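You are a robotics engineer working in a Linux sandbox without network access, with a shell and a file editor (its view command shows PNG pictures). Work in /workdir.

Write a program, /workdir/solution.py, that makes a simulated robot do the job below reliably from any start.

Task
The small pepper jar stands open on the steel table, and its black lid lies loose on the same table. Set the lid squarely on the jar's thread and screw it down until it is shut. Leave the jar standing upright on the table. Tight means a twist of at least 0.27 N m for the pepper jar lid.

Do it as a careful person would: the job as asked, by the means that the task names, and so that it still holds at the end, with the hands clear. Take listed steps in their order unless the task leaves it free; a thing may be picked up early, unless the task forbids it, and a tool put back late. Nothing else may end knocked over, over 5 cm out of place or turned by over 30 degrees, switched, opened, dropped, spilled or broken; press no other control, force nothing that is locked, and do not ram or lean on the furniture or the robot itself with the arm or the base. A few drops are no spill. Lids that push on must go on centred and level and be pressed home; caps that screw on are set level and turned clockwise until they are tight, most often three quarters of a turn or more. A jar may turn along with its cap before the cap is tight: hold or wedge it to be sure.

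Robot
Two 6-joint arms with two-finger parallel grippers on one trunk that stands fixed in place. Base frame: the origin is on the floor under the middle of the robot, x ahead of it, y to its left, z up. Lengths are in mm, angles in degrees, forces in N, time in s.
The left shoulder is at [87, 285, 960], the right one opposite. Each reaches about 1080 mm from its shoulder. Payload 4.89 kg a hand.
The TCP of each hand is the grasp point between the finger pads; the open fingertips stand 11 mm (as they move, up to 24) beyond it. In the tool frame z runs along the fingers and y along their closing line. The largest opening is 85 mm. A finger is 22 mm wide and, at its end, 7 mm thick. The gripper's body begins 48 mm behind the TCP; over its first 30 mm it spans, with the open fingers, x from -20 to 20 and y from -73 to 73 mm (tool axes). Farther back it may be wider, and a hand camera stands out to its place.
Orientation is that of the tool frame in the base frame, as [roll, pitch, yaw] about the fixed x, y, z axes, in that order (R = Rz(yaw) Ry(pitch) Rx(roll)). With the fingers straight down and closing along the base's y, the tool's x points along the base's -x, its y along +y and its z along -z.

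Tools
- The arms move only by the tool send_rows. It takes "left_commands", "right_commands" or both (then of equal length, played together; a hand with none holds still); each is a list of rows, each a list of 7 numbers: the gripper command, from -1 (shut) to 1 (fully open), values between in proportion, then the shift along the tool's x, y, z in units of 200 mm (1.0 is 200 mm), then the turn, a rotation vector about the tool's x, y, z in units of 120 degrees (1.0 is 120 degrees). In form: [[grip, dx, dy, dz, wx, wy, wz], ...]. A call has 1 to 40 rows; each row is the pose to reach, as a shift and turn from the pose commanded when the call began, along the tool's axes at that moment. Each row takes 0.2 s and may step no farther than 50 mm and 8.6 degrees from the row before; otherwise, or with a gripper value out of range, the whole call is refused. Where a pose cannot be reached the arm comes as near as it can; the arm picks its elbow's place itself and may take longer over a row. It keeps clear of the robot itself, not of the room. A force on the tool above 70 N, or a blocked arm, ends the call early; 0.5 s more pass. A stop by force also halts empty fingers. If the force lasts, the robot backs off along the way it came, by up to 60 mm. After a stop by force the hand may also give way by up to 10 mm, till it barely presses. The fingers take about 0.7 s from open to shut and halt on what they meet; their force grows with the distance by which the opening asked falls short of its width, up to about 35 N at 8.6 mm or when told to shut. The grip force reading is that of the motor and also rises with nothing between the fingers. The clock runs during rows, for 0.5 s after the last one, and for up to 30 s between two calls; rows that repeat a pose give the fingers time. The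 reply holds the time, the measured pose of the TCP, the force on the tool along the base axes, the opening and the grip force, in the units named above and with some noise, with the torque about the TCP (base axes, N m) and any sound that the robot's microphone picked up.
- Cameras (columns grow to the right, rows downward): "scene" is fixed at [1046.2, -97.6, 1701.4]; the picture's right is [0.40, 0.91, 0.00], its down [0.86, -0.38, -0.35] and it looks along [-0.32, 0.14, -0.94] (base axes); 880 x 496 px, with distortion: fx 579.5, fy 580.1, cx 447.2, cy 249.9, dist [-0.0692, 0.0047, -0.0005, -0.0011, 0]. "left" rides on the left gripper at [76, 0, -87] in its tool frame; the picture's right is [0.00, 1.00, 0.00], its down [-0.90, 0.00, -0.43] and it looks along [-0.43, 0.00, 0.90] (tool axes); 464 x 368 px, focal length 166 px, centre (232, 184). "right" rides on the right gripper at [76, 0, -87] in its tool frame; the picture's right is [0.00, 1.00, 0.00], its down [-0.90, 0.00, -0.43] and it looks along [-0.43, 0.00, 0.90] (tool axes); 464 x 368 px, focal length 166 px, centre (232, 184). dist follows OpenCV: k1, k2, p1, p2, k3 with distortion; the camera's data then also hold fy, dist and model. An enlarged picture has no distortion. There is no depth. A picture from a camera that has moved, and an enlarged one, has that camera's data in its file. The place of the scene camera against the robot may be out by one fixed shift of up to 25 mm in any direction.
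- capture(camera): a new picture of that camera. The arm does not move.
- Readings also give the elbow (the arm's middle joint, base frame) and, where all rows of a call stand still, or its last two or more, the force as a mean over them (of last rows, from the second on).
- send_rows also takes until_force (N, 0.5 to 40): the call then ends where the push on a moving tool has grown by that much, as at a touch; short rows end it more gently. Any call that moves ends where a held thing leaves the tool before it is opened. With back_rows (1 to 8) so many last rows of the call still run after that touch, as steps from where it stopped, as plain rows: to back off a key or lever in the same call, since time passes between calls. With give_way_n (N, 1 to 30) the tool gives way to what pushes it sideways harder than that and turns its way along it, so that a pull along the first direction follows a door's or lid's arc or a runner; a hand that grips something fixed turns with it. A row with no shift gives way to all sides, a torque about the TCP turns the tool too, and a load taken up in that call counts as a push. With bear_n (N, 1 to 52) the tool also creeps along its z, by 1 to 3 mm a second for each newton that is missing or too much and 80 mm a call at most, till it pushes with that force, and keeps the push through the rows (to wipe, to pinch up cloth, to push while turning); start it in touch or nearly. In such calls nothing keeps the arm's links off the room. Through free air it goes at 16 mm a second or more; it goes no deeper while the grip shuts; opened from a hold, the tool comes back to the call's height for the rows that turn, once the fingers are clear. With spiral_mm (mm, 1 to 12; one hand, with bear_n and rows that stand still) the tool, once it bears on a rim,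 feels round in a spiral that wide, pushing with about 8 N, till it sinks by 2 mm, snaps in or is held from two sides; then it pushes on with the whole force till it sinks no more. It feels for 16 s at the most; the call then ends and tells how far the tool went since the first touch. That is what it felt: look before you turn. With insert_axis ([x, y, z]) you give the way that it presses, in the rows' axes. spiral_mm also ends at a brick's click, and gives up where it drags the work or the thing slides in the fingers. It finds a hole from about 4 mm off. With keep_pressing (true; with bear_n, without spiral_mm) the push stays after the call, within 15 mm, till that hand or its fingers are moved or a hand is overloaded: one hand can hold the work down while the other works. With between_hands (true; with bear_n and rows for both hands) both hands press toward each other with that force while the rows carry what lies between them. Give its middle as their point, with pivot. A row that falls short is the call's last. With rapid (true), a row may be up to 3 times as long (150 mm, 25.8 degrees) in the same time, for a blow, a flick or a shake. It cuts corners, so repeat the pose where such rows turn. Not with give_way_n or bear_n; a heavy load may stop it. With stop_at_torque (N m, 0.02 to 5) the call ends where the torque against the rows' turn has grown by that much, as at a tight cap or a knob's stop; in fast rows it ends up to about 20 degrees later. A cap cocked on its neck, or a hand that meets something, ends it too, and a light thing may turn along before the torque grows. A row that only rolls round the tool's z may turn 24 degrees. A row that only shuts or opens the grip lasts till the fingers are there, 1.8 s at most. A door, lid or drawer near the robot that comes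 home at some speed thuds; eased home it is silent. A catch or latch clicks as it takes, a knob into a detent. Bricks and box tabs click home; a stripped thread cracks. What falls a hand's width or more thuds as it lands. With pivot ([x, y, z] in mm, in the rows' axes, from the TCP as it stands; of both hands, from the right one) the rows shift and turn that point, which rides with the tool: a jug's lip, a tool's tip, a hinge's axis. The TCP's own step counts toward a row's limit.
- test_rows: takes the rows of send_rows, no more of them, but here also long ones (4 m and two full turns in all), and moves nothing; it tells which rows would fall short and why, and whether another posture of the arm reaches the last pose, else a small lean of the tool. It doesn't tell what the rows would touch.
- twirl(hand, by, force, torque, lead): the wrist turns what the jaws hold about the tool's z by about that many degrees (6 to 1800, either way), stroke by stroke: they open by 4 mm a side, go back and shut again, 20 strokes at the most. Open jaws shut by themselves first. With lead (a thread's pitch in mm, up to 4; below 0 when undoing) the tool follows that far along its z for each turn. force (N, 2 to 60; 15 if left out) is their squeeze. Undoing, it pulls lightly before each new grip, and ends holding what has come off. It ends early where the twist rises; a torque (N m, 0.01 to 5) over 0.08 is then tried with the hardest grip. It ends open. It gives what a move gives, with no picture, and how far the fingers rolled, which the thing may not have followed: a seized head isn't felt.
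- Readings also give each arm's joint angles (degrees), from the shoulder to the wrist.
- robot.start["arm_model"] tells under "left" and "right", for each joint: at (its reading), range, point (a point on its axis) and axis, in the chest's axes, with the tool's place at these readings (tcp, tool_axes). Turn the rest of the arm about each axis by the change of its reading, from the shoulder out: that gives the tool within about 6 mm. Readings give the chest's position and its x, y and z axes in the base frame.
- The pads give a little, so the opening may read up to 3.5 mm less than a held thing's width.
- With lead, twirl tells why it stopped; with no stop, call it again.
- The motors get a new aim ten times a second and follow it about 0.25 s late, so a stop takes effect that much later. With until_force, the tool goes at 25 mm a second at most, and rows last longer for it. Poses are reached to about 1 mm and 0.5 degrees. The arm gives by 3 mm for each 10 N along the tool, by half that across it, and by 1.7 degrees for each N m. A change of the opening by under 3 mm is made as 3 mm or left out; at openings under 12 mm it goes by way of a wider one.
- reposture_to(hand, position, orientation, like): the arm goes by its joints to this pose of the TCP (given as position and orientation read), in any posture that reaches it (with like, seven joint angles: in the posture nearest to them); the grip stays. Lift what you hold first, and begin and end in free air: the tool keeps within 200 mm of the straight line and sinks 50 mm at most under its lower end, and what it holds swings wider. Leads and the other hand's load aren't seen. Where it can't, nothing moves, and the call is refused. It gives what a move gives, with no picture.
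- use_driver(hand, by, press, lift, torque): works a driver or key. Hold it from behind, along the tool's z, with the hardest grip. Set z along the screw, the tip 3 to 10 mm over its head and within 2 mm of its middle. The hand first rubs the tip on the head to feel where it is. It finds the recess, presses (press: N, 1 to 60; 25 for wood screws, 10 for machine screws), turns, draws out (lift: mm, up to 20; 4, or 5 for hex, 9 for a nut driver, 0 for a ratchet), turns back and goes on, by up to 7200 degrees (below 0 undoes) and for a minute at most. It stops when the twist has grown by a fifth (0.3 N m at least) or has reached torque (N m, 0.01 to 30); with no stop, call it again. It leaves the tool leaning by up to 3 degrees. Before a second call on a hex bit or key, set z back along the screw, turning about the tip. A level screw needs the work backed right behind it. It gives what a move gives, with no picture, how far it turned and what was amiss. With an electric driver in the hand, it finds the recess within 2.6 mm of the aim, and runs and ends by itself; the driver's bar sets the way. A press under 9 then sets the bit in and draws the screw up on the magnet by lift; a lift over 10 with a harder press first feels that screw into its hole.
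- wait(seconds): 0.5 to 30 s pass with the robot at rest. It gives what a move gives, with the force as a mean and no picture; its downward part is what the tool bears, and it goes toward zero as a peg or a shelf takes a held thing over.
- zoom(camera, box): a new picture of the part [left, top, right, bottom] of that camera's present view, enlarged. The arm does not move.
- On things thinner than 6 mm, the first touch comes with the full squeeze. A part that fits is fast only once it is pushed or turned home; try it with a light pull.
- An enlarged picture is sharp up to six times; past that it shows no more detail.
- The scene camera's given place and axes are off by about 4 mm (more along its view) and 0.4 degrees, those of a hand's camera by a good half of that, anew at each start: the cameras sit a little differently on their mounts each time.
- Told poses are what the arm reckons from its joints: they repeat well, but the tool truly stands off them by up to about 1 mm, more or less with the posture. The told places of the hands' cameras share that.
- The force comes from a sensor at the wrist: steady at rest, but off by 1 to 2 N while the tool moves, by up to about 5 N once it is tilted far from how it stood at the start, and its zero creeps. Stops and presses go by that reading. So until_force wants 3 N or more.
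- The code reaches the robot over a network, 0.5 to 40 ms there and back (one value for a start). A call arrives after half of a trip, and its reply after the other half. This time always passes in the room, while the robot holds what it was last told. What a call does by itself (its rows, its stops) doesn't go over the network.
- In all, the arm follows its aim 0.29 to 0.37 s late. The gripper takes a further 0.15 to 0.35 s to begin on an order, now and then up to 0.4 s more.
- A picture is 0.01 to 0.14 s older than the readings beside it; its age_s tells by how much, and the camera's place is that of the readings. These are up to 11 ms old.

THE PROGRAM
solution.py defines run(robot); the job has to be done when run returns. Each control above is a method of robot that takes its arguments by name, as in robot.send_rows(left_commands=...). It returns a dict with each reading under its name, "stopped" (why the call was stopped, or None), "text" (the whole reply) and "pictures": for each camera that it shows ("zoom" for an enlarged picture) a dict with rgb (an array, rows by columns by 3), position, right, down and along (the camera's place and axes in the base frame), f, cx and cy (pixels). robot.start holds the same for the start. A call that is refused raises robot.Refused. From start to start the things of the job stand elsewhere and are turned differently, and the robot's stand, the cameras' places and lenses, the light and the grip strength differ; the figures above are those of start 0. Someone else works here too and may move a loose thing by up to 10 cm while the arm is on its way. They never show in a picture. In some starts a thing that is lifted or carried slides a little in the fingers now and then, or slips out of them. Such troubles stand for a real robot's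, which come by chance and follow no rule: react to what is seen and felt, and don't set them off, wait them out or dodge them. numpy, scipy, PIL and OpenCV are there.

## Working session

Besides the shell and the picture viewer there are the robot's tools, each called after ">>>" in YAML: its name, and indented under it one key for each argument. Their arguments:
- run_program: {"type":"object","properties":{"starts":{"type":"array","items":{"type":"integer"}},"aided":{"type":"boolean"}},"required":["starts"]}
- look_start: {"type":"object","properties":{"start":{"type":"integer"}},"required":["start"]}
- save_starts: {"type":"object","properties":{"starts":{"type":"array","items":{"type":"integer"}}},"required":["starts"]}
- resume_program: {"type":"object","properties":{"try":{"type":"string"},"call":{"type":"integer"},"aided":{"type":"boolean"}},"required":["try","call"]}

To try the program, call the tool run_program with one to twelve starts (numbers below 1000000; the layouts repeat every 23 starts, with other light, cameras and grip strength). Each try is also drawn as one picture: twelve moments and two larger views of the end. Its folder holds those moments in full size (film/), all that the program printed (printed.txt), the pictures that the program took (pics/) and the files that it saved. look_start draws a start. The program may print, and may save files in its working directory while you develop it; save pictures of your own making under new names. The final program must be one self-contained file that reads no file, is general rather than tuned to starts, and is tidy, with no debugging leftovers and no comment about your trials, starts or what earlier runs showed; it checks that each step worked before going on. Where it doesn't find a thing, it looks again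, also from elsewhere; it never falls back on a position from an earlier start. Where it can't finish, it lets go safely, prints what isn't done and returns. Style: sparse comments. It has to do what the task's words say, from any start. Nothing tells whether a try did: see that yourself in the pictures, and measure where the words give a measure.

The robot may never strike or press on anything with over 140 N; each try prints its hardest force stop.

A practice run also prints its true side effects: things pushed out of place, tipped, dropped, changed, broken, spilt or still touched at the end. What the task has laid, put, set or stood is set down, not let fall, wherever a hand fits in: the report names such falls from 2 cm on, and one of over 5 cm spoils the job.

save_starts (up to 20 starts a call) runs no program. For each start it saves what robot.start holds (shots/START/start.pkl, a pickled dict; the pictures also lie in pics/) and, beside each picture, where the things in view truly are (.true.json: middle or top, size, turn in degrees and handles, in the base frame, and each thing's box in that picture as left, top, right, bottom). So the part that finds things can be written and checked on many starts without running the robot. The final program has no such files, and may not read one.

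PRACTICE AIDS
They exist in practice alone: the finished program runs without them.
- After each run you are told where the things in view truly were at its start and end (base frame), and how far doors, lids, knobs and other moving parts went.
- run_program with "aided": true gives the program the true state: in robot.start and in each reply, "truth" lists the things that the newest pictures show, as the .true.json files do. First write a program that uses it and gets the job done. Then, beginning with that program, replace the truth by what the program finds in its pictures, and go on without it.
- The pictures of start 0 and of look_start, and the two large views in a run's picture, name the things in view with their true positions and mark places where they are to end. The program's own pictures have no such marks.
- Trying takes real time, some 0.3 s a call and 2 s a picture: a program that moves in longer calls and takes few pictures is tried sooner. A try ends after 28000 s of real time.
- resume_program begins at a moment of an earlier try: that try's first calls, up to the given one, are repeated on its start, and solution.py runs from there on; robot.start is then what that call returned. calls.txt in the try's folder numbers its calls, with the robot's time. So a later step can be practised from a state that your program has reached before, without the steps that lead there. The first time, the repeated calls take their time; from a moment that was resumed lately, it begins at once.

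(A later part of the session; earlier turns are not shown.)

```bash
cd /workdir; python3 -c "
import pickle,json
for i in range(40):
    s=pickle.load(open(f'shots/{i}/start.pkl','rb'))
    t=json.load(open(f'shots/{i}/pics/000_scene.true.json'))
    print(i, s['left_position'], s['right_position'], s['chest position'], s['pictures']['scene']['position'])
    print('    ', t)
" | cut -c1-700
```

```text
0 [648.3, 402.8, 989.3] [564.2, -219.1, 980.0] [0.0, 0.1, 960.1] [1046.2  -97.6 1701.4]
     {'time_s': 0.0, 'things': [{'name': 'pepper jar', 'centre': [1030.0, 169.0, 777.0], 'size': [52.0, 52.0, 113.0], 'yaw': 125.0, 'tilt': 0, 'foot_top_z': [720.0, 833.0], 'box': [569, 353, 613, 393]}, {'name': 'rice wine bottle', 'centre': [1020.0, 346.0, 870.0], 'size': [120.0, 120.0, 300.0], 'yaw': 0.0, 'tilt': 0, 'foot_top_z': [720.0, 1020.0], 'box': [641, 254, 777, 362]}, {'name': 'rice wine bottle', 'centre': [1034.0, 518.0, 890.0], 'size': [120.0, 120.0, 340.0], 'yaw': 0.0, 'tilt': 0, 'foot_top_z': [720.0, 1060.0], 'box': [754, 203, 897, 328]}]}
1 [540.2, 150.3, 1061.5] [637.9, -257.6, 994.4] [0.2, -0.1, 960.2] [ 959.8  133.5 1663.9]
     {'time_s': 0.0, 'things': [{'name': 'pepper jar', 'centre': [1020.0, -10.0, 777.0], 'size': [52.0, 52.0, 113.0], 'yaw': 94.0, 'tilt': 0, 'foot_top_z': [720.0, 833.0], 'box': [310, 396, 355, 434]}, {'name': 'pepper jar lid', 'centre': [950.0, -70.0, 728.0], 'size': [44.0, 44.0, 15.0], 'yaw': 0.0, 'tilt': 0, 'foot_top_z': [720.0, 735.0], 'box': [310, 343, 340, 373]}]}
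2 [630.9, 390.1, 1021.2] [549.4, -110.2, 1066.3] [-0.1, 0.0, 960.0] [ 931.2 -831.5 1497.1]
     {'time_s': 0.0, 'things': [{'name': 'pepper jar', 'centre': [773.0, 258.0, 777.0], 'size': [52.0, 52.0, 113.0], 'yaw': 56.0, 'tilt': 0, 'foot_top_z': [720.0, 833.0], 'box': [479, 223, 506, 280]}, {'name': 'rice wine bottle', 'centre': [832.0, 520.0, 870.0], 'size': [120.0, 120.0, 300.0], 'yaw': 0.0, 'tilt': 0, 'foot_top_z': [720.0, 1020.0], 'box': [510, 92, 567, 225]}, {'name': 'rice wine bottle', 'centre': [846.0, 692.0, 890.0], 'size': [120.0, 120.0, 340.0], 'yaw': 0.0, 'tilt': 0, 'foot_top_z': [720.0, 1060.0], 'box': [530, 53, 580, 189]}]}
3 [607.1, 295.6, 1065.8] [612.2, -272.5, 967.6] [0.0, 0.2, 959.8] [ 846.8  -22.6 1700.5]
     {'time_s': 0.0, 'things': [{'name': 'pepper jar', 'centre': [776.0, 133.0, 777.0], 'size': [52.0, 52.0, 113.0], 'yaw': -113.0, 'tilt': 0, 'foot_top_z': [720.0, 833.0], 'box': [515, 309, 546, 335]}, {'name': 'rice wine bottle', 'centre': [847.0, 396.0, 870.0], 'size': [120.0, 120.0, 300.0], 'yaw': 0.0, 'tilt': 0, 'foot_top_z': [720.0, 1020.0], 'box': [619, 339, 740, 410]}, {'name': 'rice wine bottle', 'centre': [861.0, 568.0, 890.0], 'size': [120.0, 120.0, 340.0], 'yaw': 0.0, 'tilt': 0, 'foot_top_z': [720.0, 1060.0], 'box': [709, 352, 863, 433]}]}
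4 [547.8, 317.7, 1072.7] [672.3, -227.5, 997.4] [-0.1, -0.0, 960.1] [ 893.9   19.3 1707.9]
     {'time_s': 0.0, 'things': [{'name': 'pepper jar', 'centre': [887.0, 137.0, 777.0], 'size': [52.0, 52.0, 113.0], 'yaw': -126.0, 'tilt': 0, 'foot_top_z': [720.0, 833.0], 'box': [512, 354, 552, 389]}, {'name': 'rice wine bottle', 'centre': [832.0, 417.0, 870.0], 'size': [120.0, 120.0, 300.0], 'yaw': 0.0, 'tilt': 0, 'foot_top_z': [720.0, 1020.0], 'box': [659, 270, 807, 362]}, {'name': 'pepper jar lid', 'centre': [950.0, -120.0, 728.0], 'size': [44.0, 44.0, 15.0], 'yaw': 0.0, 'tilt': 0, 'foot_top_z': [720.0, 735.0], 'box': [358, 409, 387, 438]}]}
5 [656.3, 160.9, 975.8] [612.4, -316.7, 1043.4] [-0.2, 0.1, 960.2] [ -819.3 -1631.   2254.1]
     {'time_s': 0.0, 'things': [{'name': 'pepper jar', 'centre': [819.0, -90.0, 777.0], 'size': [52.0, 52.0, 113.0], 'yaw': 60.0, 'tilt': 0, 'foot_top_z': [720.0, 833.0], 'box': [456, 247, 468, 274]}, {'name': 'rice wine bottle', 'centre': [875.0, 396.0, 870.0], 'size': [120.0, 120.0, 300.0], 'yaw': 0.0, 'tilt': 0, 'foot_top_z': [720.0, 1020.0], 'box': [399, 168, 409, 204]}, {'name': 'pepper jar lid', 'centre': [900.0, -70.0, 728.0], 'size': [44.0, 44.0, 15.0], 'yaw': 0.0, 'tilt': 0, 'foot_top_z': [720.0, 735.0], 'box': [467, 257, 476, 265]}]}
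6 [658.3, 355.2, 978.7] [652.8, -192.2, 1007.2] [-0.0, 0.0, 960.1] [ -563.9 -1758.6  2226.6]
     {'time_s': 0.0, 'things': [{'name': 'pepper jar', 'centre': [715.0, 88.0, 777.0], 'size': [52.0, 52.0, 113.0], 'yaw': 128.0, 'tilt': 0, 'foot_top_z': [720.0, 833.0], 'box': [440, 256, 453, 284]}, {'name': 'rice wine bottle', 'centre': [820.0, 396.0, 870.0], 'size': [120.0, 120.0, 300.0], 'yaw': 0.0, 'tilt': 0, 'foot_top_z': [720.0, 1020.0], 'box': [415, 184, 440, 248]}, {'name': 'rice wine bottle', 'centre': [834.0, 568.0, 890.0], 'size': [120.0, 120.0, 340.0], 'yaw': 0.0, 'tilt': 0, 'foot_top_z': [720.0, 1060.0], 'box': [397, 163, 421, 208]}, {'name': 'pepper jar lid', 'centre': [900.0, -70.0, 728.0], 'size': [44.0, 44.0, 15.0], 'yaw': 0.0, 'tilt': 0, 'foot_top_z': [720.0, 735.0], 'box
7 [675.0, 422.9, 1057.0] [720.8, -287.5, 1001.7] [-0.1, -0.0, 960.0] [ 1277.2 -2155.4  2313.4]
     {'time_s': 0.0, 'things': [{'name': 'pepper jar', 'centre': [857.0, 141.0, 777.0], 'size': [52.0, 52.0, 113.0], 'yaw': 174.0, 'tilt': 0, 'foot_top_z': [720.0, 833.0], 'box': [459, 251, 471, 277]}, {'name': 'rice wine bottle', 'centre': [832.0, 562.0, 870.0], 'size': [120.0, 120.0, 300.0], 'yaw': 0.0, 'tilt': 0, 'foot_top_z': [720.0, 1020.0], 'box': [465, 171, 490, 232]}, {'name': 'rice wine bottle', 'centre': [846.0, 735.0, 890.0], 'size': [120.0, 120.0, 340.0], 'yaw': 0.0, 'tilt': 0, 'foot_top_z': [720.0, 1060.0], 'box': [475, 150, 498, 216]}, {'name': 'pepper jar lid', 'centre': [950.0, -70.0, 728.0], 'size': [44.0, 44.0, 15.0], 'yaw': 0.0, 'tilt': 0, 'foot_top_z': [720.0, 735.0], 'bo
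8 [624.2, 365.7, 1071.8] [667.0, -190.5, 975.9] [0.1, 0.1, 960.0] [ 935.4  199.5 1642.5]
     {'time_s': 0.0, 'things': [{'name': 'pepper jar', 'centre': [740.0, 285.0, 777.0], 'size': [52.0, 52.0, 113.0], 'yaw': 47.0, 'tilt': 0, 'foot_top_z': [720.0, 833.0], 'box': [537, 338, 584, 384]}, {'name': 'rice wine bottle', 'centre': [832.0, 461.0, 870.0], 'size': [120.0, 120.0, 300.0], 'yaw': 0.0, 'tilt': 0, 'foot_top_z': [720.0, 1020.0], 'box': [616, 415, 778, 510]}, {'name': 'pepper jar lid', 'centre': [950.0, -70.0, 728.0], 'size': [44.0, 44.0, 15.0], 'yaw': 0.0, 'tilt': 0, 'foot_top_z': [720.0, 735.0], 'box': [255, 402, 289, 435]}, {'name': 'rice wine bottle', 'centre': [846.0, 634.0, 890.0], 'size': [120.0, 120.0, 340.0], 'yaw': 0.0, 'tilt': 0, 'foot_top_z': [720.0, 1060.0], 'box
9 [556.6, 252.5, 1027.2] [564.1, -184.3, 1016.0] [-0.1, -0.1, 960.0] [ 1576.1 -1447.4  1910.2]
     {'time_s': 0.0, 'things': [{'name': 'pepper jar', 'centre': [826.0, 140.0, 777.0], 'size': [52.0, 52.0, 113.0], 'yaw': 7.0, 'tilt': 0, 'foot_top_z': [720.0, 833.0], 'box': [499, 262, 516, 297]}, {'name': 'rice wine bottle', 'centre': [664.0, 396.0, 870.0], 'size': [120.0, 120.0, 300.0], 'yaw': 0.0, 'tilt': 0, 'foot_top_z': [720.0, 1020.0], 'box': [484, 171, 517, 254]}, {'name': 'rice wine bottle', 'centre': [678.0, 568.0, 890.0], 'size': [120.0, 120.0, 340.0], 'yaw': 0.0, 'tilt': 0, 'foot_top_z': [720.0, 1060.0], 'box': [510, 147, 540, 235]}]}
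10 [585.0, 298.7, 1044.0] [592.0, -276.0, 1055.7] [0.2, 0.1, 959.9] [1052.6  180.3 1675.8]
     {'time_s': 0.0, 'things': [{'name': 'pepper jar', 'centre': [989.0, 66.0, 777.0], 'size': [52.0, 52.0, 113.0], 'yaw': 130.0, 'tilt': 0, 'foot_top_z': [720.0, 833.0], 'box': [382, 389, 418, 427]}, {'name': 'rice wine bottle', 'centre': [930.0, 346.0, 870.0], 'size': [120.0, 120.0, 300.0], 'yaw': 0.0, 'tilt': 0, 'foot_top_z': [720.0, 1020.0], 'box': [534, 373, 643, 464]}]}
11 [601.6, 352.6, 991.6] [616.3, -169.4, 1047.9] [0.1, 0.1, 960.1] [ 848.6   11.9 1660.5]
     {'time_s': 0.0, 'things': [{'name': 'pepper jar', 'centre': [866.0, 117.0, 777.0], 'size': [52.0, 52.0, 113.0], 'yaw': 46.0, 'tilt': 0, 'foot_top_z': [720.0, 833.0], 'box': [506, 368, 548, 406]}, {'name': 'rice wine bottle', 'centre': [782.0, 592.0, 870.0], 'size': [120.0, 120.0, 300.0], 'yaw': 0.0, 'tilt': 0, 'foot_top_z': [720.0, 1020.0], 'box': [775, 226, 899, 330]}]}
12 [701.9, 318.3, 978.4] [530.1, -181.8, 1038.7] [0.0, 0.0, 960.0] [ 970.9   -6.3 1635.4]
     {'time_s': 0.0, 'things': [{'name': 'pepper jar', 'centre': [824.0, -16.0, 777.0], 'size': [52.0, 52.0, 113.0], 'yaw': 96.0, 'tilt': 0, 'foot_top_z': [720.0, 833.0], 'box': [410, 343, 450, 389]}, {'name': 'rice wine bottle', 'centre': [911.0, 446.0, 870.0], 'size': [120.0, 120.0, 300.0], 'yaw': 0.0, 'tilt': 0, 'foot_top_z': [720.0, 1020.0], 'box': [720, 300, 897, 416]}, {'name': 'rice wine bottle', 'centre': [925.0, 618.0, 890.0], 'size': [120.0, 120.0, 340.0], 'yaw': 0.0, 'tilt': 0, 'foot_top_z': [720.0, 1060.0], 'box': [860, 307, 896, 403]}]}
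13 [494.5, 458.8, 989.5] [559.2, -39.3, 1009.1] [0.1, -0.0, 960.0] [ 886.8  307.3 1707.3]
     {'time_s': 0.0, 'things': [{'name': 'pepper jar', 'centre': [795.0, 407.0, 777.0], 'size': [52.0, 52.0, 113.0], 'yaw': 166.0, 'tilt': 0, 'foot_top_z': [720.0, 833.0], 'box': [521, 399, 562, 434]}, {'name': 'rice wine bottle', 'centre': [832.0, 533.0, 870.0], 'size': [120.0, 120.0, 300.0], 'yaw': 0.0, 'tilt': 0, 'foot_top_z': [720.0, 1020.0], 'box': [552, 445, 677, 513]}, {'name': 'rice wine bottle', 'centre': [846.0, 706.0, 890.0], 'size': [120.0, 120.0, 340.0], 'yaw': 0.0, 'tilt': 0, 'foot_top_z': [720.0, 1060.0]}]}
14 [633.0, 271.2, 965.5] [689.9, -290.1, 997.0] [0.0, -0.0, 960.0] [ 991.4   -5.1 1612. ]
     {'time_s': 0.0, 'things': [{'name': 'pepper jar', 'centre': [781.0, 78.0, 777.0], 'size': [52.0, 52.0, 113.0], 'yaw': 115.0, 'tilt': 0, 'foot_top_z': [720.0, 833.0], 'box': [486, 296, 527, 346]}, {'name': 'rice wine bottle', 'centre': [880.0, 446.0, 870.0], 'size': [120.0, 120.0, 300.0], 'yaw': 0.0, 'tilt': 0, 'foot_top_z': [720.0, 1020.0], 'box': [720, 332, 898, 446]}, {'name': 'rice wine bottle', 'centre': [894.0, 618.0, 890.0], 'size': [120.0, 120.0, 340.0], 'yaw': 0.0, 'tilt': 0, 'foot_top_z': [720.0, 1060.0], 'box': [847, 406, 897, 457]}]}
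15 [625.8, 299.9, 1005.1] [665.5, -244.5, 983.2] [0.3, 0.0, 960.0] [  339.9 -1631.7  1952.2]
     {'time_s': 0.0, 'things': [{'name': 'pepper jar', 'centre': [890.0, 87.0, 777.0], 'size': [52.0, 52.0, 113.0], 'yaw': -155.0, 'tilt': 0, 'foot_top_z': [720.0, 833.0], 'box': [437, 271, 452, 304]}, {'name': 'rice wine bottle', 'centre': [832.0, 377.0, 870.0], 'size': [120.0, 120.0, 300.0], 'yaw': 0.0, 'tilt': 0, 'foot_top_z': [720.0, 1020.0], 'box': [396, 188, 421, 259]}, {'name': 'rice wine bottle', 'centre': [846.0, 549.0, 890.0], 'size': [120.0, 120.0, 340.0], 'yaw': 0.0, 'tilt': 0, 'foot_top_z': [720.0, 1060.0], 'box': [380, 160, 411, 209]}, {'name': 'pepper jar lid', 'centre': [950.0, -20.0, 728.0], 'size': [44.0, 44.0, 15.0], 'yaw': 0.0, 'tilt': 0, 'foot_top_z': [720.0, 735.0], 'bo
16 [573.1, 342.6, 1047.2] [640.6, -87.9, 971.9] [0.2, -0.1, 960.1] [1410.6 -549.4 1456.8]
     {'time_s': 0.0, 'things': [{'name': 'pepper jar', 'centre': [831.0, 327.0, 777.0], 'size': [52.0, 52.0, 113.0], 'yaw': -98.0, 'tilt': 0, 'foot_top_z': [720.0, 833.0], 'box': [554, 244, 585, 301]}, {'name': 'rice wine bottle', 'centre': [782.0, 485.0, 870.0], 'size': [120.0, 120.0, 300.0], 'yaw': 0.0, 'tilt': 0, 'foot_top_z': [720.0, 1020.0], 'box': [567, 123, 632, 268]}, {'name': 'pepper jar lid', 'centre': [900.0, -70.0, 728.0], 'size': [44.0, 44.0, 15.0], 'yaw': 0.0, 'tilt': 0, 'foot_top_z': [720.0, 735.0], 'box': [435, 399, 464, 425]}, {'name': 'rice wine bottle', 'centre': [796.0, 657.0, 890.0], 'size': [120.0, 120.0, 340.0], 'yaw': 0.0, 'tilt': 0, 'foot_top_z': [720.0, 1060.0], 'bo
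17 [522.1, 359.2, 1067.5] [542.9, -139.4, 1064.0] [0.2, -0.1, 960.0] [ 1682.2 -1296.1  1941.2]
     {'time_s': 0.0, 'things': [{'name': 'pepper jar', 'centre': [709.0, 202.0, 777.0], 'size': [52.0, 52.0, 113.0], 'yaw': 107.0, 'tilt': 0, 'foot_top_z': [720.0, 833.0], 'box': [489, 257, 505, 291]}, {'name': 'rice wine bottle', 'centre': [782.0, 631.0, 870.0], 'size': [120.0, 120.0, 300.0], 'yaw': 0.0, 'tilt': 0, 'foot_top_z': [720.0, 1020.0], 'box': [560, 169, 597, 250]}]}
18 [654.6, 453.7, 1022.9] [646.8, -124.6, 1020.5] [-0.0, -0.0, 960.1] [ 919.4  275.3 1693.9]
     {'time_s': 0.0, 'things': [{'name': 'pepper jar', 'centre': [920.0, 358.0, 777.0], 'size': [52.0, 52.0, 113.0], 'yaw': 167.0, 'tilt': 0, 'foot_top_z': [720.0, 833.0], 'box': [466, 384, 501, 417]}, {'name': 'rice wine bottle', 'centre': [782.0, 452.0, 870.0], 'size': [120.0, 120.0, 300.0], 'yaw': 0.0, 'tilt': 0, 'foot_top_z': [720.0, 1020.0], 'box': [537, 321, 646, 406]}, {'name': 'rice wine bottle', 'centre': [796.0, 624.0, 890.0], 'size': [120.0, 120.0, 340.0], 'yaw': 0.0, 'tilt': 0, 'foot_top_z': [720.0, 1060.0], 'box': [615, 393, 776, 493]}, {'name': 'pepper jar lid', 'centre': [900.0, -120.0, 728.0], 'size': [44.0, 44.0, 15.0], 'yaw': 0.0, 'tilt': 0, 'foot_top_z': [720.0, 735.0], 'b
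19 [596.8, 179.0, 1048.0] [669.4, -311.4, 1036.4] [-0.0, 0.1, 960.0] [ 978.4   -3.9 1680.1]
     {'time_s': 0.0, 'things': [{'name': 'pepper jar', 'centre': [995.0, 22.0, 777.0], 'size': [52.0, 52.0, 113.0], 'yaw': 103.0, 'tilt': 0, 'foot_top_z': [720.0, 833.0], 'box': [460, 403, 498, 441]}, {'name': 'rice wine bottle', 'centre': [785.0, 346.0, 870.0], 'size': [120.0, 120.0, 300.0], 'yaw': 0.0, 'tilt': 0, 'foot_top_z': [720.0, 1020.0], 'box': [637, 199, 779, 312]}, {'name': 'rice wine bottle', 'centre': [799.0, 518.0, 890.0], 'size': [120.0, 120.0, 340.0], 'yaw': 0.0, 'tilt': 0, 'foot_top_z': [720.0, 1060.0], 'box': [743, 196, 899, 316]}]}
20 [554.1, 301.8, 1061.4] [678.5, -200.8, 1012.4] [-0.0, -0.0, 959.9] [1008.8   56.9 1655.9]
     {'time_s': 0.0, 'things': [{'name': 'pepper jar', 'centre': [830.0, 118.0, 777.0], 'size': [52.0, 52.0, 113.0], 'yaw': -29.0, 'tilt': 0, 'foot_top_z': [720.0, 833.0], 'box': [474, 318, 515, 366]}, {'name': 'rice wine bottle', 'centre': [795.0, 396.0, 870.0], 'size': [120.0, 120.0, 300.0], 'yaw': 0.0, 'tilt': 0, 'foot_top_z': [720.0, 1020.0], 'box': [639, 236, 788, 362]}, {'name': 'pepper jar lid', 'centre': [950.0, -70.0, 728.0], 'size': [44.0, 44.0, 15.0], 'yaw': 0.0, 'tilt': 0, 'foot_top_z': [720.0, 735.0], 'box': [345, 415, 377, 448]}, {'name': 'rice wine bottle', 'centre': [809.0, 568.0, 890.0], 'size': [120.0, 120.0, 340.0], 'yaw': 0.0, 'tilt': 0, 'foot_top_z': [720.0, 1060.0], 'bo
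21 [664.6, 296.3, 1053.4] [566.7, -199.0, 1042.8] [0.1, -0.1, 959.9] [ 612.7 -923.5 1471.4]
     {'time_s': 0.0, 'things': [{'name': 'pepper jar', 'centre': [991.0, 140.0, 777.0], 'size': [52.0, 52.0, 113.0], 'yaw': -90.0, 'tilt': 0, 'foot_top_z': [720.0, 833.0], 'box': [484, 269, 511, 326]}, {'name': 'rice wine bottle', 'centre': [946.0, 446.0, 870.0], 'size': [120.0, 120.0, 300.0], 'yaw': 0.0, 'tilt': 0, 'foot_top_z': [720.0, 1020.0], 'box': [418, 140, 468, 266]}]}
22 [537.6, 158.6, 1000.4] [667.7, -308.9, 997.3] [0.0, 0.0, 960.0] [ 878.8 -186.2 1674. ]
     {'time_s': 0.0, 'things': [{'name': 'pepper jar', 'centre': [905.0, -103.0, 777.0], 'size': [52.0, 52.0, 113.0], 'yaw': -21.0, 'tilt': 0, 'foot_top_z': [720.0, 833.0], 'box': [485, 347, 518, 377]}]}
23 [672.8, 370.6, 996.0] [682.6, -213.8, 984.3] [0.1, 0.1, 960.0] [1175.5  151.  1646.6]
     {'time_s': 0.0, 'things': [{'name': 'pepper jar', 'centre': [1030.0, 169.0, 777.0], 'size': [52.0, 52.0, 113.0], 'yaw': 125.0, 'tilt': 0, 'foot_top_z': [720.0, 833.0], 'box': [445, 381, 484, 428]}, {'name': 'rice wine bottle', 'centre': [1020.0, 346.0, 870.0], 'size': [120.0, 120.0, 300.0], 'yaw': 0.0, 'tilt': 0, 'foot_top_z': [720.0, 1020.0], 'box': [547, 343, 677, 462]}, {'name': 'rice wine bottle', 'centre': [1034.0, 518.0, 890.0], 'size': [120.0, 120.0, 340.0], 'yaw': 0.0, 'tilt': 0, 'foot_top_z': [720.0, 1060.0], 'box': [666, 368, 864, 489]}, {'name': 'pepper jar lid', 'centre': [1000.0, -120.0, 728.0], 'size': [44.0, 44.0, 15.0], 'yaw': 0.0, 'tilt': 0, 'foot_top_z': [720.0, 735.0]
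24 [676.7, 330.4, 1024.5] [692.2, -357.7, 1033.1] [0.1, -0.0, 960.0] [1102.3   75.4 1715.4]
     {'time_s': 0.0, 'things': [{'name': 'pepper jar', 'centre': [1020.0, -10.0, 777.0], 'size': [52.0, 52.0, 113.0], 'yaw': 94.0, 'tilt': 0, 'foot_top_z': [720.0, 833.0], 'box': [385, 407, 424, 448]}, {'name': 'rice wine bottle', 'centre': [832.0, 514.0, 870.0], 'size': [120.0, 120.0, 300.0], 'yaw': 0.0, 'tilt': 0, 'foot_top_z': [720.0, 1020.0], 'box': [718, 282, 884, 395]}, {'name': 'rice wine bottle', 'centre': [846.0, 686.0, 890.0], 'size': [120.0, 120.0, 340.0], 'yaw': 0.0, 'tilt': 0, 'foot_top_z': [720.0, 1060.0], 'box': [825, 324, 896, 420]}]}
25 [694.0, 385.9, 991.0] [641.4, -228.4, 983.9] [0.0, 0.1, 959.9] [ 883.6   49.2 1666.6]
     {'time_s': 0.0, 'things': [{'name': 'pepper jar', 'centre': [773.0, 258.0, 777.0], 'size': [52.0, 52.0, 113.0], 'yaw': 56.0, 'tilt': 0, 'foot_top_z': [720.0, 833.0], 'box': [571, 304, 621, 344]}, {'name': 'rice wine bottle', 'centre': [832.0, 520.0, 870.0], 'size': [120.0, 120.0, 300.0], 'yaw': 0.0, 'tilt': 0, 'foot_top_z': [720.0, 1020.0], 'box': [725, 329, 896, 431]}, {'name': 'rice wine bottle', 'centre': [846.0, 692.0, 890.0], 'size': [120.0, 120.0, 340.0], 'yaw': 0.0, 'tilt': 0, 'foot_top_z': [720.0, 1060.0], 'box': [854, 403, 895, 440]}, {'name': 'pepper jar lid', 'centre': [950.0, -120.0, 728.0], 'size': [44.0, 44.0, 15.0], 'yaw': 0.0, 'tilt': 0, 'foot_top_z': [720.0, 735.0], 'bo
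26 [627.0, 260.9, 979.4] [612.2, -211.8, 1027.8] [-0.2, 0.0, 959.9] [ 940.2   30.9 1629.7]
     {'time_s': 0.0, 'things': [{'name': 'pepper jar', 'centre': [776.0, 133.0, 777.0], 'size': [52.0, 52.0, 113.0], 'yaw': -113.0, 'tilt': 0, 'foot_top_z': [720.0, 833.0], 'box': [502, 275, 541, 316]}, {'name': 'rice wine bottle', 'centre': [847.0, 396.0, 870.0], 'size': [120.0, 120.0, 300.0], 'yaw': 0.0, 'tilt': 0, 'foot_top_z': [720.0, 1020.0], 'box': [645, 292, 803, 385]}, {'name': 'rice wine bottle', 'centre': [861.0, 568.0, 890.0], 'size': [120.0, 120.0, 340.0], 'yaw': 0.0, 'tilt': 0, 'foot_top_z': [720.0, 1060.0], 'box': [755, 303, 898, 400]}]}
27 [646.9, 278.1, 967.2] [590.8, -247.6, 992.8] [0.3, -0.1, 960.2] [   90.1 -1550.5  1969.4]
     {'time_s': 0.0, 'things': [{'name': 'pepper jar', 'centre': [887.0, 137.0, 777.0], 'size': [52.0, 52.0, 113.0], 'yaw': -126.0, 'tilt': 0, 'foot_top_z': [720.0, 833.0], 'box': [434, 255, 449, 289]}, {'name': 'rice wine bottle', 'centre': [832.0, 417.0, 870.0], 'size': [120.0, 120.0, 300.0], 'yaw': 0.0, 'tilt': 0, 'foot_top_z': [720.0, 1020.0], 'box': [379, 179, 408, 208]}, {'name': 'rice wine bottle', 'centre': [846.0, 589.0, 890.0], 'size': [120.0, 120.0, 340.0], 'yaw': 0.0, 'tilt': 0, 'foot_top_z': [720.0, 1060.0], 'box': [368, 153, 396, 211]}]}
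28 [531.1, 178.4, 1066.8] [657.4, -281.5, 1049.0] [0.1, -0.0, 959.9] [ -994.7 -1506.6  2238.4]
     {'time_s': 0.0, 'things': [{'name': 'pepper jar', 'centre': [819.0, -90.0, 777.0], 'size': [52.0, 52.0, 113.0], 'yaw': 60.0, 'tilt': 0, 'foot_top_z': [720.0, 833.0], 'box': [454, 251, 466, 276]}]}
29 [616.4, 344.6, 1041.1] [659.4, -242.5, 1009.2] [-0.0, -0.0, 959.9] [ 708.5  129.7 1670.4]
     {'time_s': 0.0, 'things': [{'name': 'pepper jar', 'centre': [715.0, 88.0, 777.0], 'size': [52.0, 52.0, 113.0], 'yaw': 128.0, 'tilt': 0, 'foot_top_z': [720.0, 833.0], 'box': [423, 356, 462, 396]}, {'name': 'rice wine bottle', 'centre': [820.0, 396.0, 870.0], 'size': [120.0, 120.0, 300.0], 'yaw': 0.0, 'tilt': 0, 'foot_top_z': [720.0, 1020.0]}, {'name': 'rice wine bottle', 'centre': [834.0, 568.0, 890.0], 'size': [120.0, 120.0, 340.0], 'yaw': 0.0, 'tilt': 0, 'foot_top_z': [720.0, 1060.0]}, {'name': 'pepper jar lid', 'centre': [900.0, -70.0, 728.0], 'size': [44.0, 44.0, 15.0], 'yaw': 0.0, 'tilt': 0, 'foot_top_z': [720.0, 735.0], 'box': [284, 286, 315, 317]}]}
30 [510.5, 329.8, 998.0] [595.1, -180.9, 1033.8] [0.2, 0.1, 960.0] [ 977.2   29.9 1655.8]
     {'time_s': 0.0, 'things': [{'name': 'pepper jar', 'centre': [857.0, 141.0, 777.0], 'size': [52.0, 52.0, 113.0], 'yaw': 174.0, 'tilt': 0, 'foot_top_z': [720.0, 833.0], 'box': [516, 347, 559, 390]}, {'name': 'rice wine bottle', 'centre': [832.0, 562.0, 870.0], 'size': [120.0, 120.0, 300.0], 'yaw': 0.0, 'tilt': 0, 'foot_top_z': [720.0, 1020.0], 'box': [764, 275, 899, 386]}]}
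31 [564.4, 440.1, 1053.8] [554.4, -82.8, 989.0] [-0.0, -0.1, 960.0] [ 1336.1 -1015.4  1688.2]
     {'time_s': 0.0, 'things': [{'name': 'pepper jar', 'centre': [740.0, 285.0, 777.0], 'size': [52.0, 52.0, 113.0], 'yaw': 47.0, 'tilt': 0, 'foot_top_z': [720.0, 833.0], 'box': [501, 249, 523, 292]}, {'name': 'rice wine bottle', 'centre': [832.0, 461.0, 870.0], 'size': [120.0, 120.0, 300.0], 'yaw': 0.0, 'tilt': 0, 'foot_top_z': [720.0, 1020.0], 'box': [548, 165, 596, 275]}, {'name': 'rice wine bottle', 'centre': [846.0, 634.0, 890.0], 'size': [120.0, 120.0, 340.0], 'yaw': 0.0, 'tilt': 0, 'foot_top_z': [720.0, 1060.0], 'box': [584, 132, 622, 249]}]}
32 [577.5, 254.4, 986.1] [615.1, -230.2, 1019.1] [-0.1, 0.2, 959.9] [ 667.4 -912.6 1464. ]
     {'time_s': 0.0, 'things': [{'name': 'pepper jar', 'centre': [826.0, 140.0, 777.0], 'size': [52.0, 52.0, 113.0], 'yaw': 7.0, 'tilt': 0, 'foot_top_z': [720.0, 833.0], 'box': [442, 267, 468, 324]}, {'name': 'rice wine bottle', 'centre': [664.0, 396.0, 870.0], 'size': [120.0, 120.0, 300.0], 'yaw': 0.0, 'tilt': 0, 'foot_top_z': [720.0, 1020.0], 'box': [345, 135, 396, 271]}, {'name': 'rice wine bottle', 'centre': [678.0, 568.0, 890.0], 'size': [120.0, 120.0, 340.0], 'yaw': 0.0, 'tilt': 0, 'foot_top_z': [720.0, 1060.0], 'box': [348, 95, 399, 225]}, {'name': 'pepper jar lid', 'centre': [900.0, -70.0, 728.0], 'size': [44.0, 44.0, 15.0], 'yaw': 0.0, 'tilt': 0, 'foot_top_z': [720.0, 735.0], 'box':
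33 [573.1, 273.8, 965.7] [733.4, -326.6, 988.4] [-0.0, -0.1, 960.0] [1078.8  -53.7 1681.2]
     {'time_s': 0.0, 'things': [{'name': 'pepper jar', 'centre': [989.0, 66.0, 777.0], 'size': [52.0, 52.0, 113.0], 'yaw': 130.0, 'tilt': 0, 'foot_top_z': [720.0, 833.0], 'box': [513, 387, 556, 431]}, {'name': 'pepper jar lid', 'centre': [900.0, -120.0, 728.0], 'size': [44.0, 44.0, 15.0], 'yaw': 0.0, 'tilt': 0, 'foot_top_z': [720.0, 735.0], 'box': [389, 340, 418, 370]}, {'name': 'rice wine bottle', 'centre': [930.0, 346.0, 870.0], 'size': [120.0, 120.0, 300.0], 'yaw': 0.0, 'tilt': 0, 'foot_top_z': [720.0, 1020.0], 'box': [677, 290, 838, 406]}]}
34 [589.4, 273.1, 984.4] [541.9, -143.4, 978.1] [-0.0, 0.1, 960.0] [ 893.1  -75.6 1598.6]
     {'time_s': 0.0, 'things': [{'name': 'pepper jar', 'centre': [866.0, 117.0, 777.0], 'size': [52.0, 52.0, 113.0], 'yaw': 46.0, 'tilt': 0, 'foot_top_z': [720.0, 833.0], 'box': [498, 325, 543, 374]}, {'name': 'rice wine bottle', 'centre': [782.0, 592.0, 870.0], 'size': [120.0, 120.0, 300.0], 'yaw': 0.0, 'tilt': 0, 'foot_top_z': [720.0, 1020.0], 'box': [644, -12, 785, 144]}]}
35 [686.6, 263.4, 1015.9] [564.1, -294.9, 987.6] [0.0, 0.1, 959.9] [ 906.7  -70.3 1662.7]
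     {'time_s': 0.0, 'things': [{'name': 'pepper jar', 'centre': [824.0, -16.0, 777.0], 'size': [52.0, 52.0, 113.0], 'yaw': 96.0, 'tilt': 0, 'foot_top_z': [720.0, 833.0], 'box': [446, 326, 484, 368]}, {'name': 'rice wine bottle', 'centre': [911.0, 446.0, 870.0], 'size': [120.0, 120.0, 300.0], 'yaw': 0.0, 'tilt': 0, 'foot_top_z': [720.0, 1020.0], 'box': [742, 285, 897, 389]}]}
36 [597.9, 490.8, 1030.6] [550.4, -105.3, 968.7] [0.0, 0.0, 960.0] [ 827.5  329.2 1703.6]
     {'time_s': 0.0, 'things': [{'name': 'pepper jar', 'centre': [795.0, 407.0, 777.0], 'size': [52.0, 52.0, 113.0], 'yaw': 166.0, 'tilt': 0, 'foot_top_z': [720.0, 833.0], 'box': [464, 388, 497, 421]}, {'name': 'rice wine bottle', 'centre': [832.0, 533.0, 870.0], 'size': [120.0, 120.0, 300.0], 'yaw': 0.0, 'tilt': 0, 'foot_top_z': [720.0, 1020.0], 'box': [465, 443, 554, 517]}, {'name': 'rice wine bottle', 'centre': [846.0, 706.0, 890.0], 'size': [120.0, 120.0, 340.0], 'yaw': 0.0, 'tilt': 0, 'foot_top_z': [720.0, 1060.0]}]}
37 [615.2, 237.4, 971.9] [539.1, -153.8, 1023.9] [0.1, -0.0, 960.1] [ 843.4  -55.8 1636.7]
     {'time_s': 0.0, 'things': [{'name': 'pepper jar', 'centre': [781.0, 78.0, 777.0], 'size': [52.0, 52.0, 113.0], 'yaw': 115.0, 'tilt': 0, 'foot_top_z': [720.0, 833.0], 'box': [483, 253, 524, 299]}, {'name': 'rice wine bottle', 'centre': [880.0, 446.0, 870.0], 'size': [120.0, 120.0, 300.0], 'yaw': 0.0, 'tilt': 0, 'foot_top_z': [720.0, 1020.0], 'box': [689, 72, 858, 213]}]}
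38 [568.5, 293.9, 974.7] [556.9, -264.7, 1040.0] [-0.0, -0.1, 960.1] [ 865.8  130.4 1696.2]
     {'time_s': 0.0, 'things': [{'name': 'pepper jar', 'centre': [890.0, 87.0, 777.0], 'size': [52.0, 52.0, 113.0], 'yaw': -155.0, 'tilt': 0, 'foot_top_z': [720.0, 833.0], 'box': [401, 360, 434, 392]}, {'name': 'rice wine bottle', 'centre': [832.0, 377.0, 870.0], 'size': [120.0, 120.0, 300.0], 'yaw': 0.0, 'tilt': 0, 'foot_top_z': [720.0, 1020.0], 'box': [551, 382, 664, 470]}, {'name': 'rice wine bottle', 'centre': [846.0, 549.0, 890.0], 'size': [120.0, 120.0, 340.0], 'yaw': 0.0, 'tilt': 0, 'foot_top_z': [720.0, 1060.0], 'box': [639, 430, 810, 515]}]}
39 [492.1, 372.6, 1033.1] [542.9, -140.4, 1050.6] [-0.1, 0.2, 960.0] [ 970.3  187.7 1643.2]
     {'time_s': 0.0, 'things': [{'name': 'pepper jar', 'centre': [831.0, 327.0, 777.0], 'size': [52.0, 52.0, 113.0], 'yaw': -98.0, 'tilt': 0, 'foot_top_z': [720.0, 833.0], 'box': [549, 406, 598, 452]}, {'name': 'rice wine bottle', 'centre': [782.0, 485.0, 870.0], 'size': [120.0, 120.0, 300.0], 'yaw': 0.0, 'tilt': 0, 'foot_top_z': [720.0, 1020.0], 'box': [642, 346, 807, 463]}, {'name': 'rice wine bottle', 'centre': [796.0, 657.0, 890.0], 'size': [120.0, 120.0, 340.0], 'yaw': 0.0, 'tilt': 0, 'foot_top_z': [720.0, 1060.0], 'box': [760, 385, 899, 500]}]}
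```

```bash
cd /workdir; mkdir -p dev; python3 -c "
import pickle,json,cv2,numpy as np
lay={}
for i in range(40):
    for c in ['scene','left','right']:
        t=json.load(open(f'shots/{i}/pics/000_{c}.true.json'))
        for th in t['things']:
            lay.setdefault(i%23,{})[(th['name'],th['size'][2])]=(th['centre'][:2],th['tilt'])
for k in sorted(lay): print(k, sorted(lay[k].items()))
for g in range(4):
    ims=[]
    for i in range(g*9,g*9+9):
        s=pickle.load(open(f'shots/{i}/start.pkl','rb'))
        im=s['pictures']['scene']['rgb'][:,:,::-1].copy()
        cv2.putText(im,str(i),(10,40),0,1.4,(0,0,255),3)
        ims.append(cv2.resize(im,(660,372),interpolation=cv2.INTER_AREA))
    cv2.imwrite(f'dev/m{g}.png',np.vstack([np.hstack(ims[r*3:r*3+3]) for r in range(3)]))
"
```

```text
0 [(('pepper jar', 113.0), ([1030.0, 169.0], 0)), (('pepper jar lid', 15.0), ([1000.0, -120.0], 0)), (('rice wine bottle', 300.0), ([1020.0, 346.0], 0)), (('rice wine bottle', 340.0), ([1034.0, 518.0], 0))]
1 [(('pepper jar', 113.0), ([1020.0, -10.0], 0)), (('pepper jar lid', 15.0), ([950.0, -70.0], 0)), (('rice wine bottle', 300.0), ([832.0, 514.0], 0)), (('rice wine bottle', 340.0), ([846.0, 686.0], 0))]
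2 [(('pepper jar', 113.0), ([773.0, 258.0], 0)), (('pepper jar lid', 15.0), ([950.0, -120.0], 0)), (('rice wine bottle', 300.0), ([832.0, 520.0], 0)), (('rice wine bottle', 340.0), ([846.0, 692.0], 0))]
3 [(('pepper jar', 113.0), ([776.0, 133.0], 0)), (('rice wine bottle', 300.0), ([847.0, 396.0], 0)), (('rice wine bottle', 340.0), ([861.0, 568.0], 0))]
4 [(('pepper jar', 113.0), ([887.0, 137.0], 0)), (('pepper jar lid', 15.0), ([950.0, -120.0], 0)), (('rice wine bottle', 300.0), ([832.0, 417.0], 0)), (('rice wine bottle', 340.0), ([846.0, 589.0], 0))]
5 [(('pepper jar', 113.0), ([819.0, -90.0], 0)), (('pepper jar lid', 15.0), ([900.0, -70.0], 0)), (('rice wine bottle', 300.0), ([875.0, 396.0], 0))]
6 [(('pepper jar', 113.0), ([715.0, 88.0], 0)), (('pepper jar lid', 15.0), ([900.0, -70.0], 0)), (('rice wine bottle', 300.0), ([820.0, 396.0], 0)), (('rice wine bottle', 340.0), ([834.0, 568.0], 0))]
7 [(('pepper jar', 113.0), ([857.0, 141.0], 0)), (('pepper jar lid', 15.0), ([950.0, -70.0], 0)), (('rice wine bottle', 300.0), ([832.0, 562.0], 0)), (('rice wine bottle', 340.0), ([846.0, 735.0], 0))]
8 [(('pepper jar', 113.0), ([740.0, 285.0], 0)), (('pepper jar lid', 15.0), ([950.0, -70.0], 0)), (('rice wine bottle', 300.0), ([832.0, 461.0], 0)), (('rice wine bottle', 340.0), ([846.0, 634.0], 0))]
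9 [(('pepper jar', 113.0), ([826.0, 140.0], 0)), (('pepper jar lid', 15.0), ([900.0, -70.0], 0)), (('rice wine bottle', 300.0), ([664.0, 396.0], 0)), (('rice wine bottle', 340.0), ([678.0, 568.0], 0))]
10 [(('pepper jar', 113.0), ([989.0, 66.0], 0)), (('pepper jar lid', 15.0), ([900.0, -120.0], 0)), (('rice wine bottle', 300.0), ([930.0, 346.0], 0))]
11 [(('pepper jar', 113.0), ([866.0, 117.0], 0)), (('rice wine bottle', 300.0), ([782.0, 592.0], 0))]
12 [(('pepper jar', 113.0), ([824.0, -16.0], 0)), (('rice wine bottle', 300.0), ([911.0, 446.0], 0)), (('rice wine bottle', 340.0), ([925.0, 618.0], 0))]
13 [(('pepper jar', 113.0), ([795.0, 407.0], 0)), (('rice wine bottle', 300.0), ([832.0, 533.0], 0)), (('rice wine bottle', 340.0), ([846.0, 706.0], 0))]
14 [(('pepper jar', 113.0), ([781.0, 78.0], 0)), (('rice wine bottle', 300.0), ([880.0, 446.0], 0)), (('rice wine bottle', 340.0), ([894.0, 618.0], 0))]
15 [(('pepper jar', 113.0), ([890.0, 87.0], 0)), (('pepper jar lid', 15.0), ([950.0, -20.0], 0)), (('rice wine bottle', 300.0), ([832.0, 377.0], 0)), (('rice wine bottle', 340.0), ([846.0, 549.0], 0))]
16 [(('pepper jar', 113.0), ([831.0, 327.0], 0)), (('pepper jar lid', 15.0), ([900.0, -70.0], 0)), (('rice wine bottle', 300.0), ([782.0, 485.0], 0)), (('rice wine bottle', 340.0), ([796.0, 657.0], 0))]
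17 [(('pepper jar', 113.0), ([709.0, 202.0], 0)), (('rice wine bottle', 300.0), ([782.0, 631.0], 0))]
18 [(('pepper jar', 113.0), ([920.0, 358.0], 0)), (('pepper jar lid', 15.0), ([900.0, -120.0], 0)), (('rice wine bottle', 300.0), ([782.0, 452.0], 0)), (('rice wine bottle', 340.0), ([796.0, 624.0], 0))]
19 [(('pepper jar', 113.0), ([995.0, 22.0], 0)), (('rice wine bottle', 300.0), ([785.0, 346.0], 0)), (('rice wine bottle', 340.0), ([799.0, 518.0], 0))]
20 [(('pepper jar', 113.0), ([830.0, 118.0], 0)), (('pepper jar lid', 15.0), ([950.0, -70.0], 0)), (('rice wine bottle', 300.0), ([795.0, 396.0], 0)), (('rice wine bottle', 340.0), ([809.0, 568.0], 0))]
21 [(('pepper jar', 113.0), ([991.0, 140.0], 0)), (('rice wine bottle', 300.0), ([946.0, 446.0], 0))]
22 [(('pepper jar', 113.0), ([905.0, -103.0], 0))]
```

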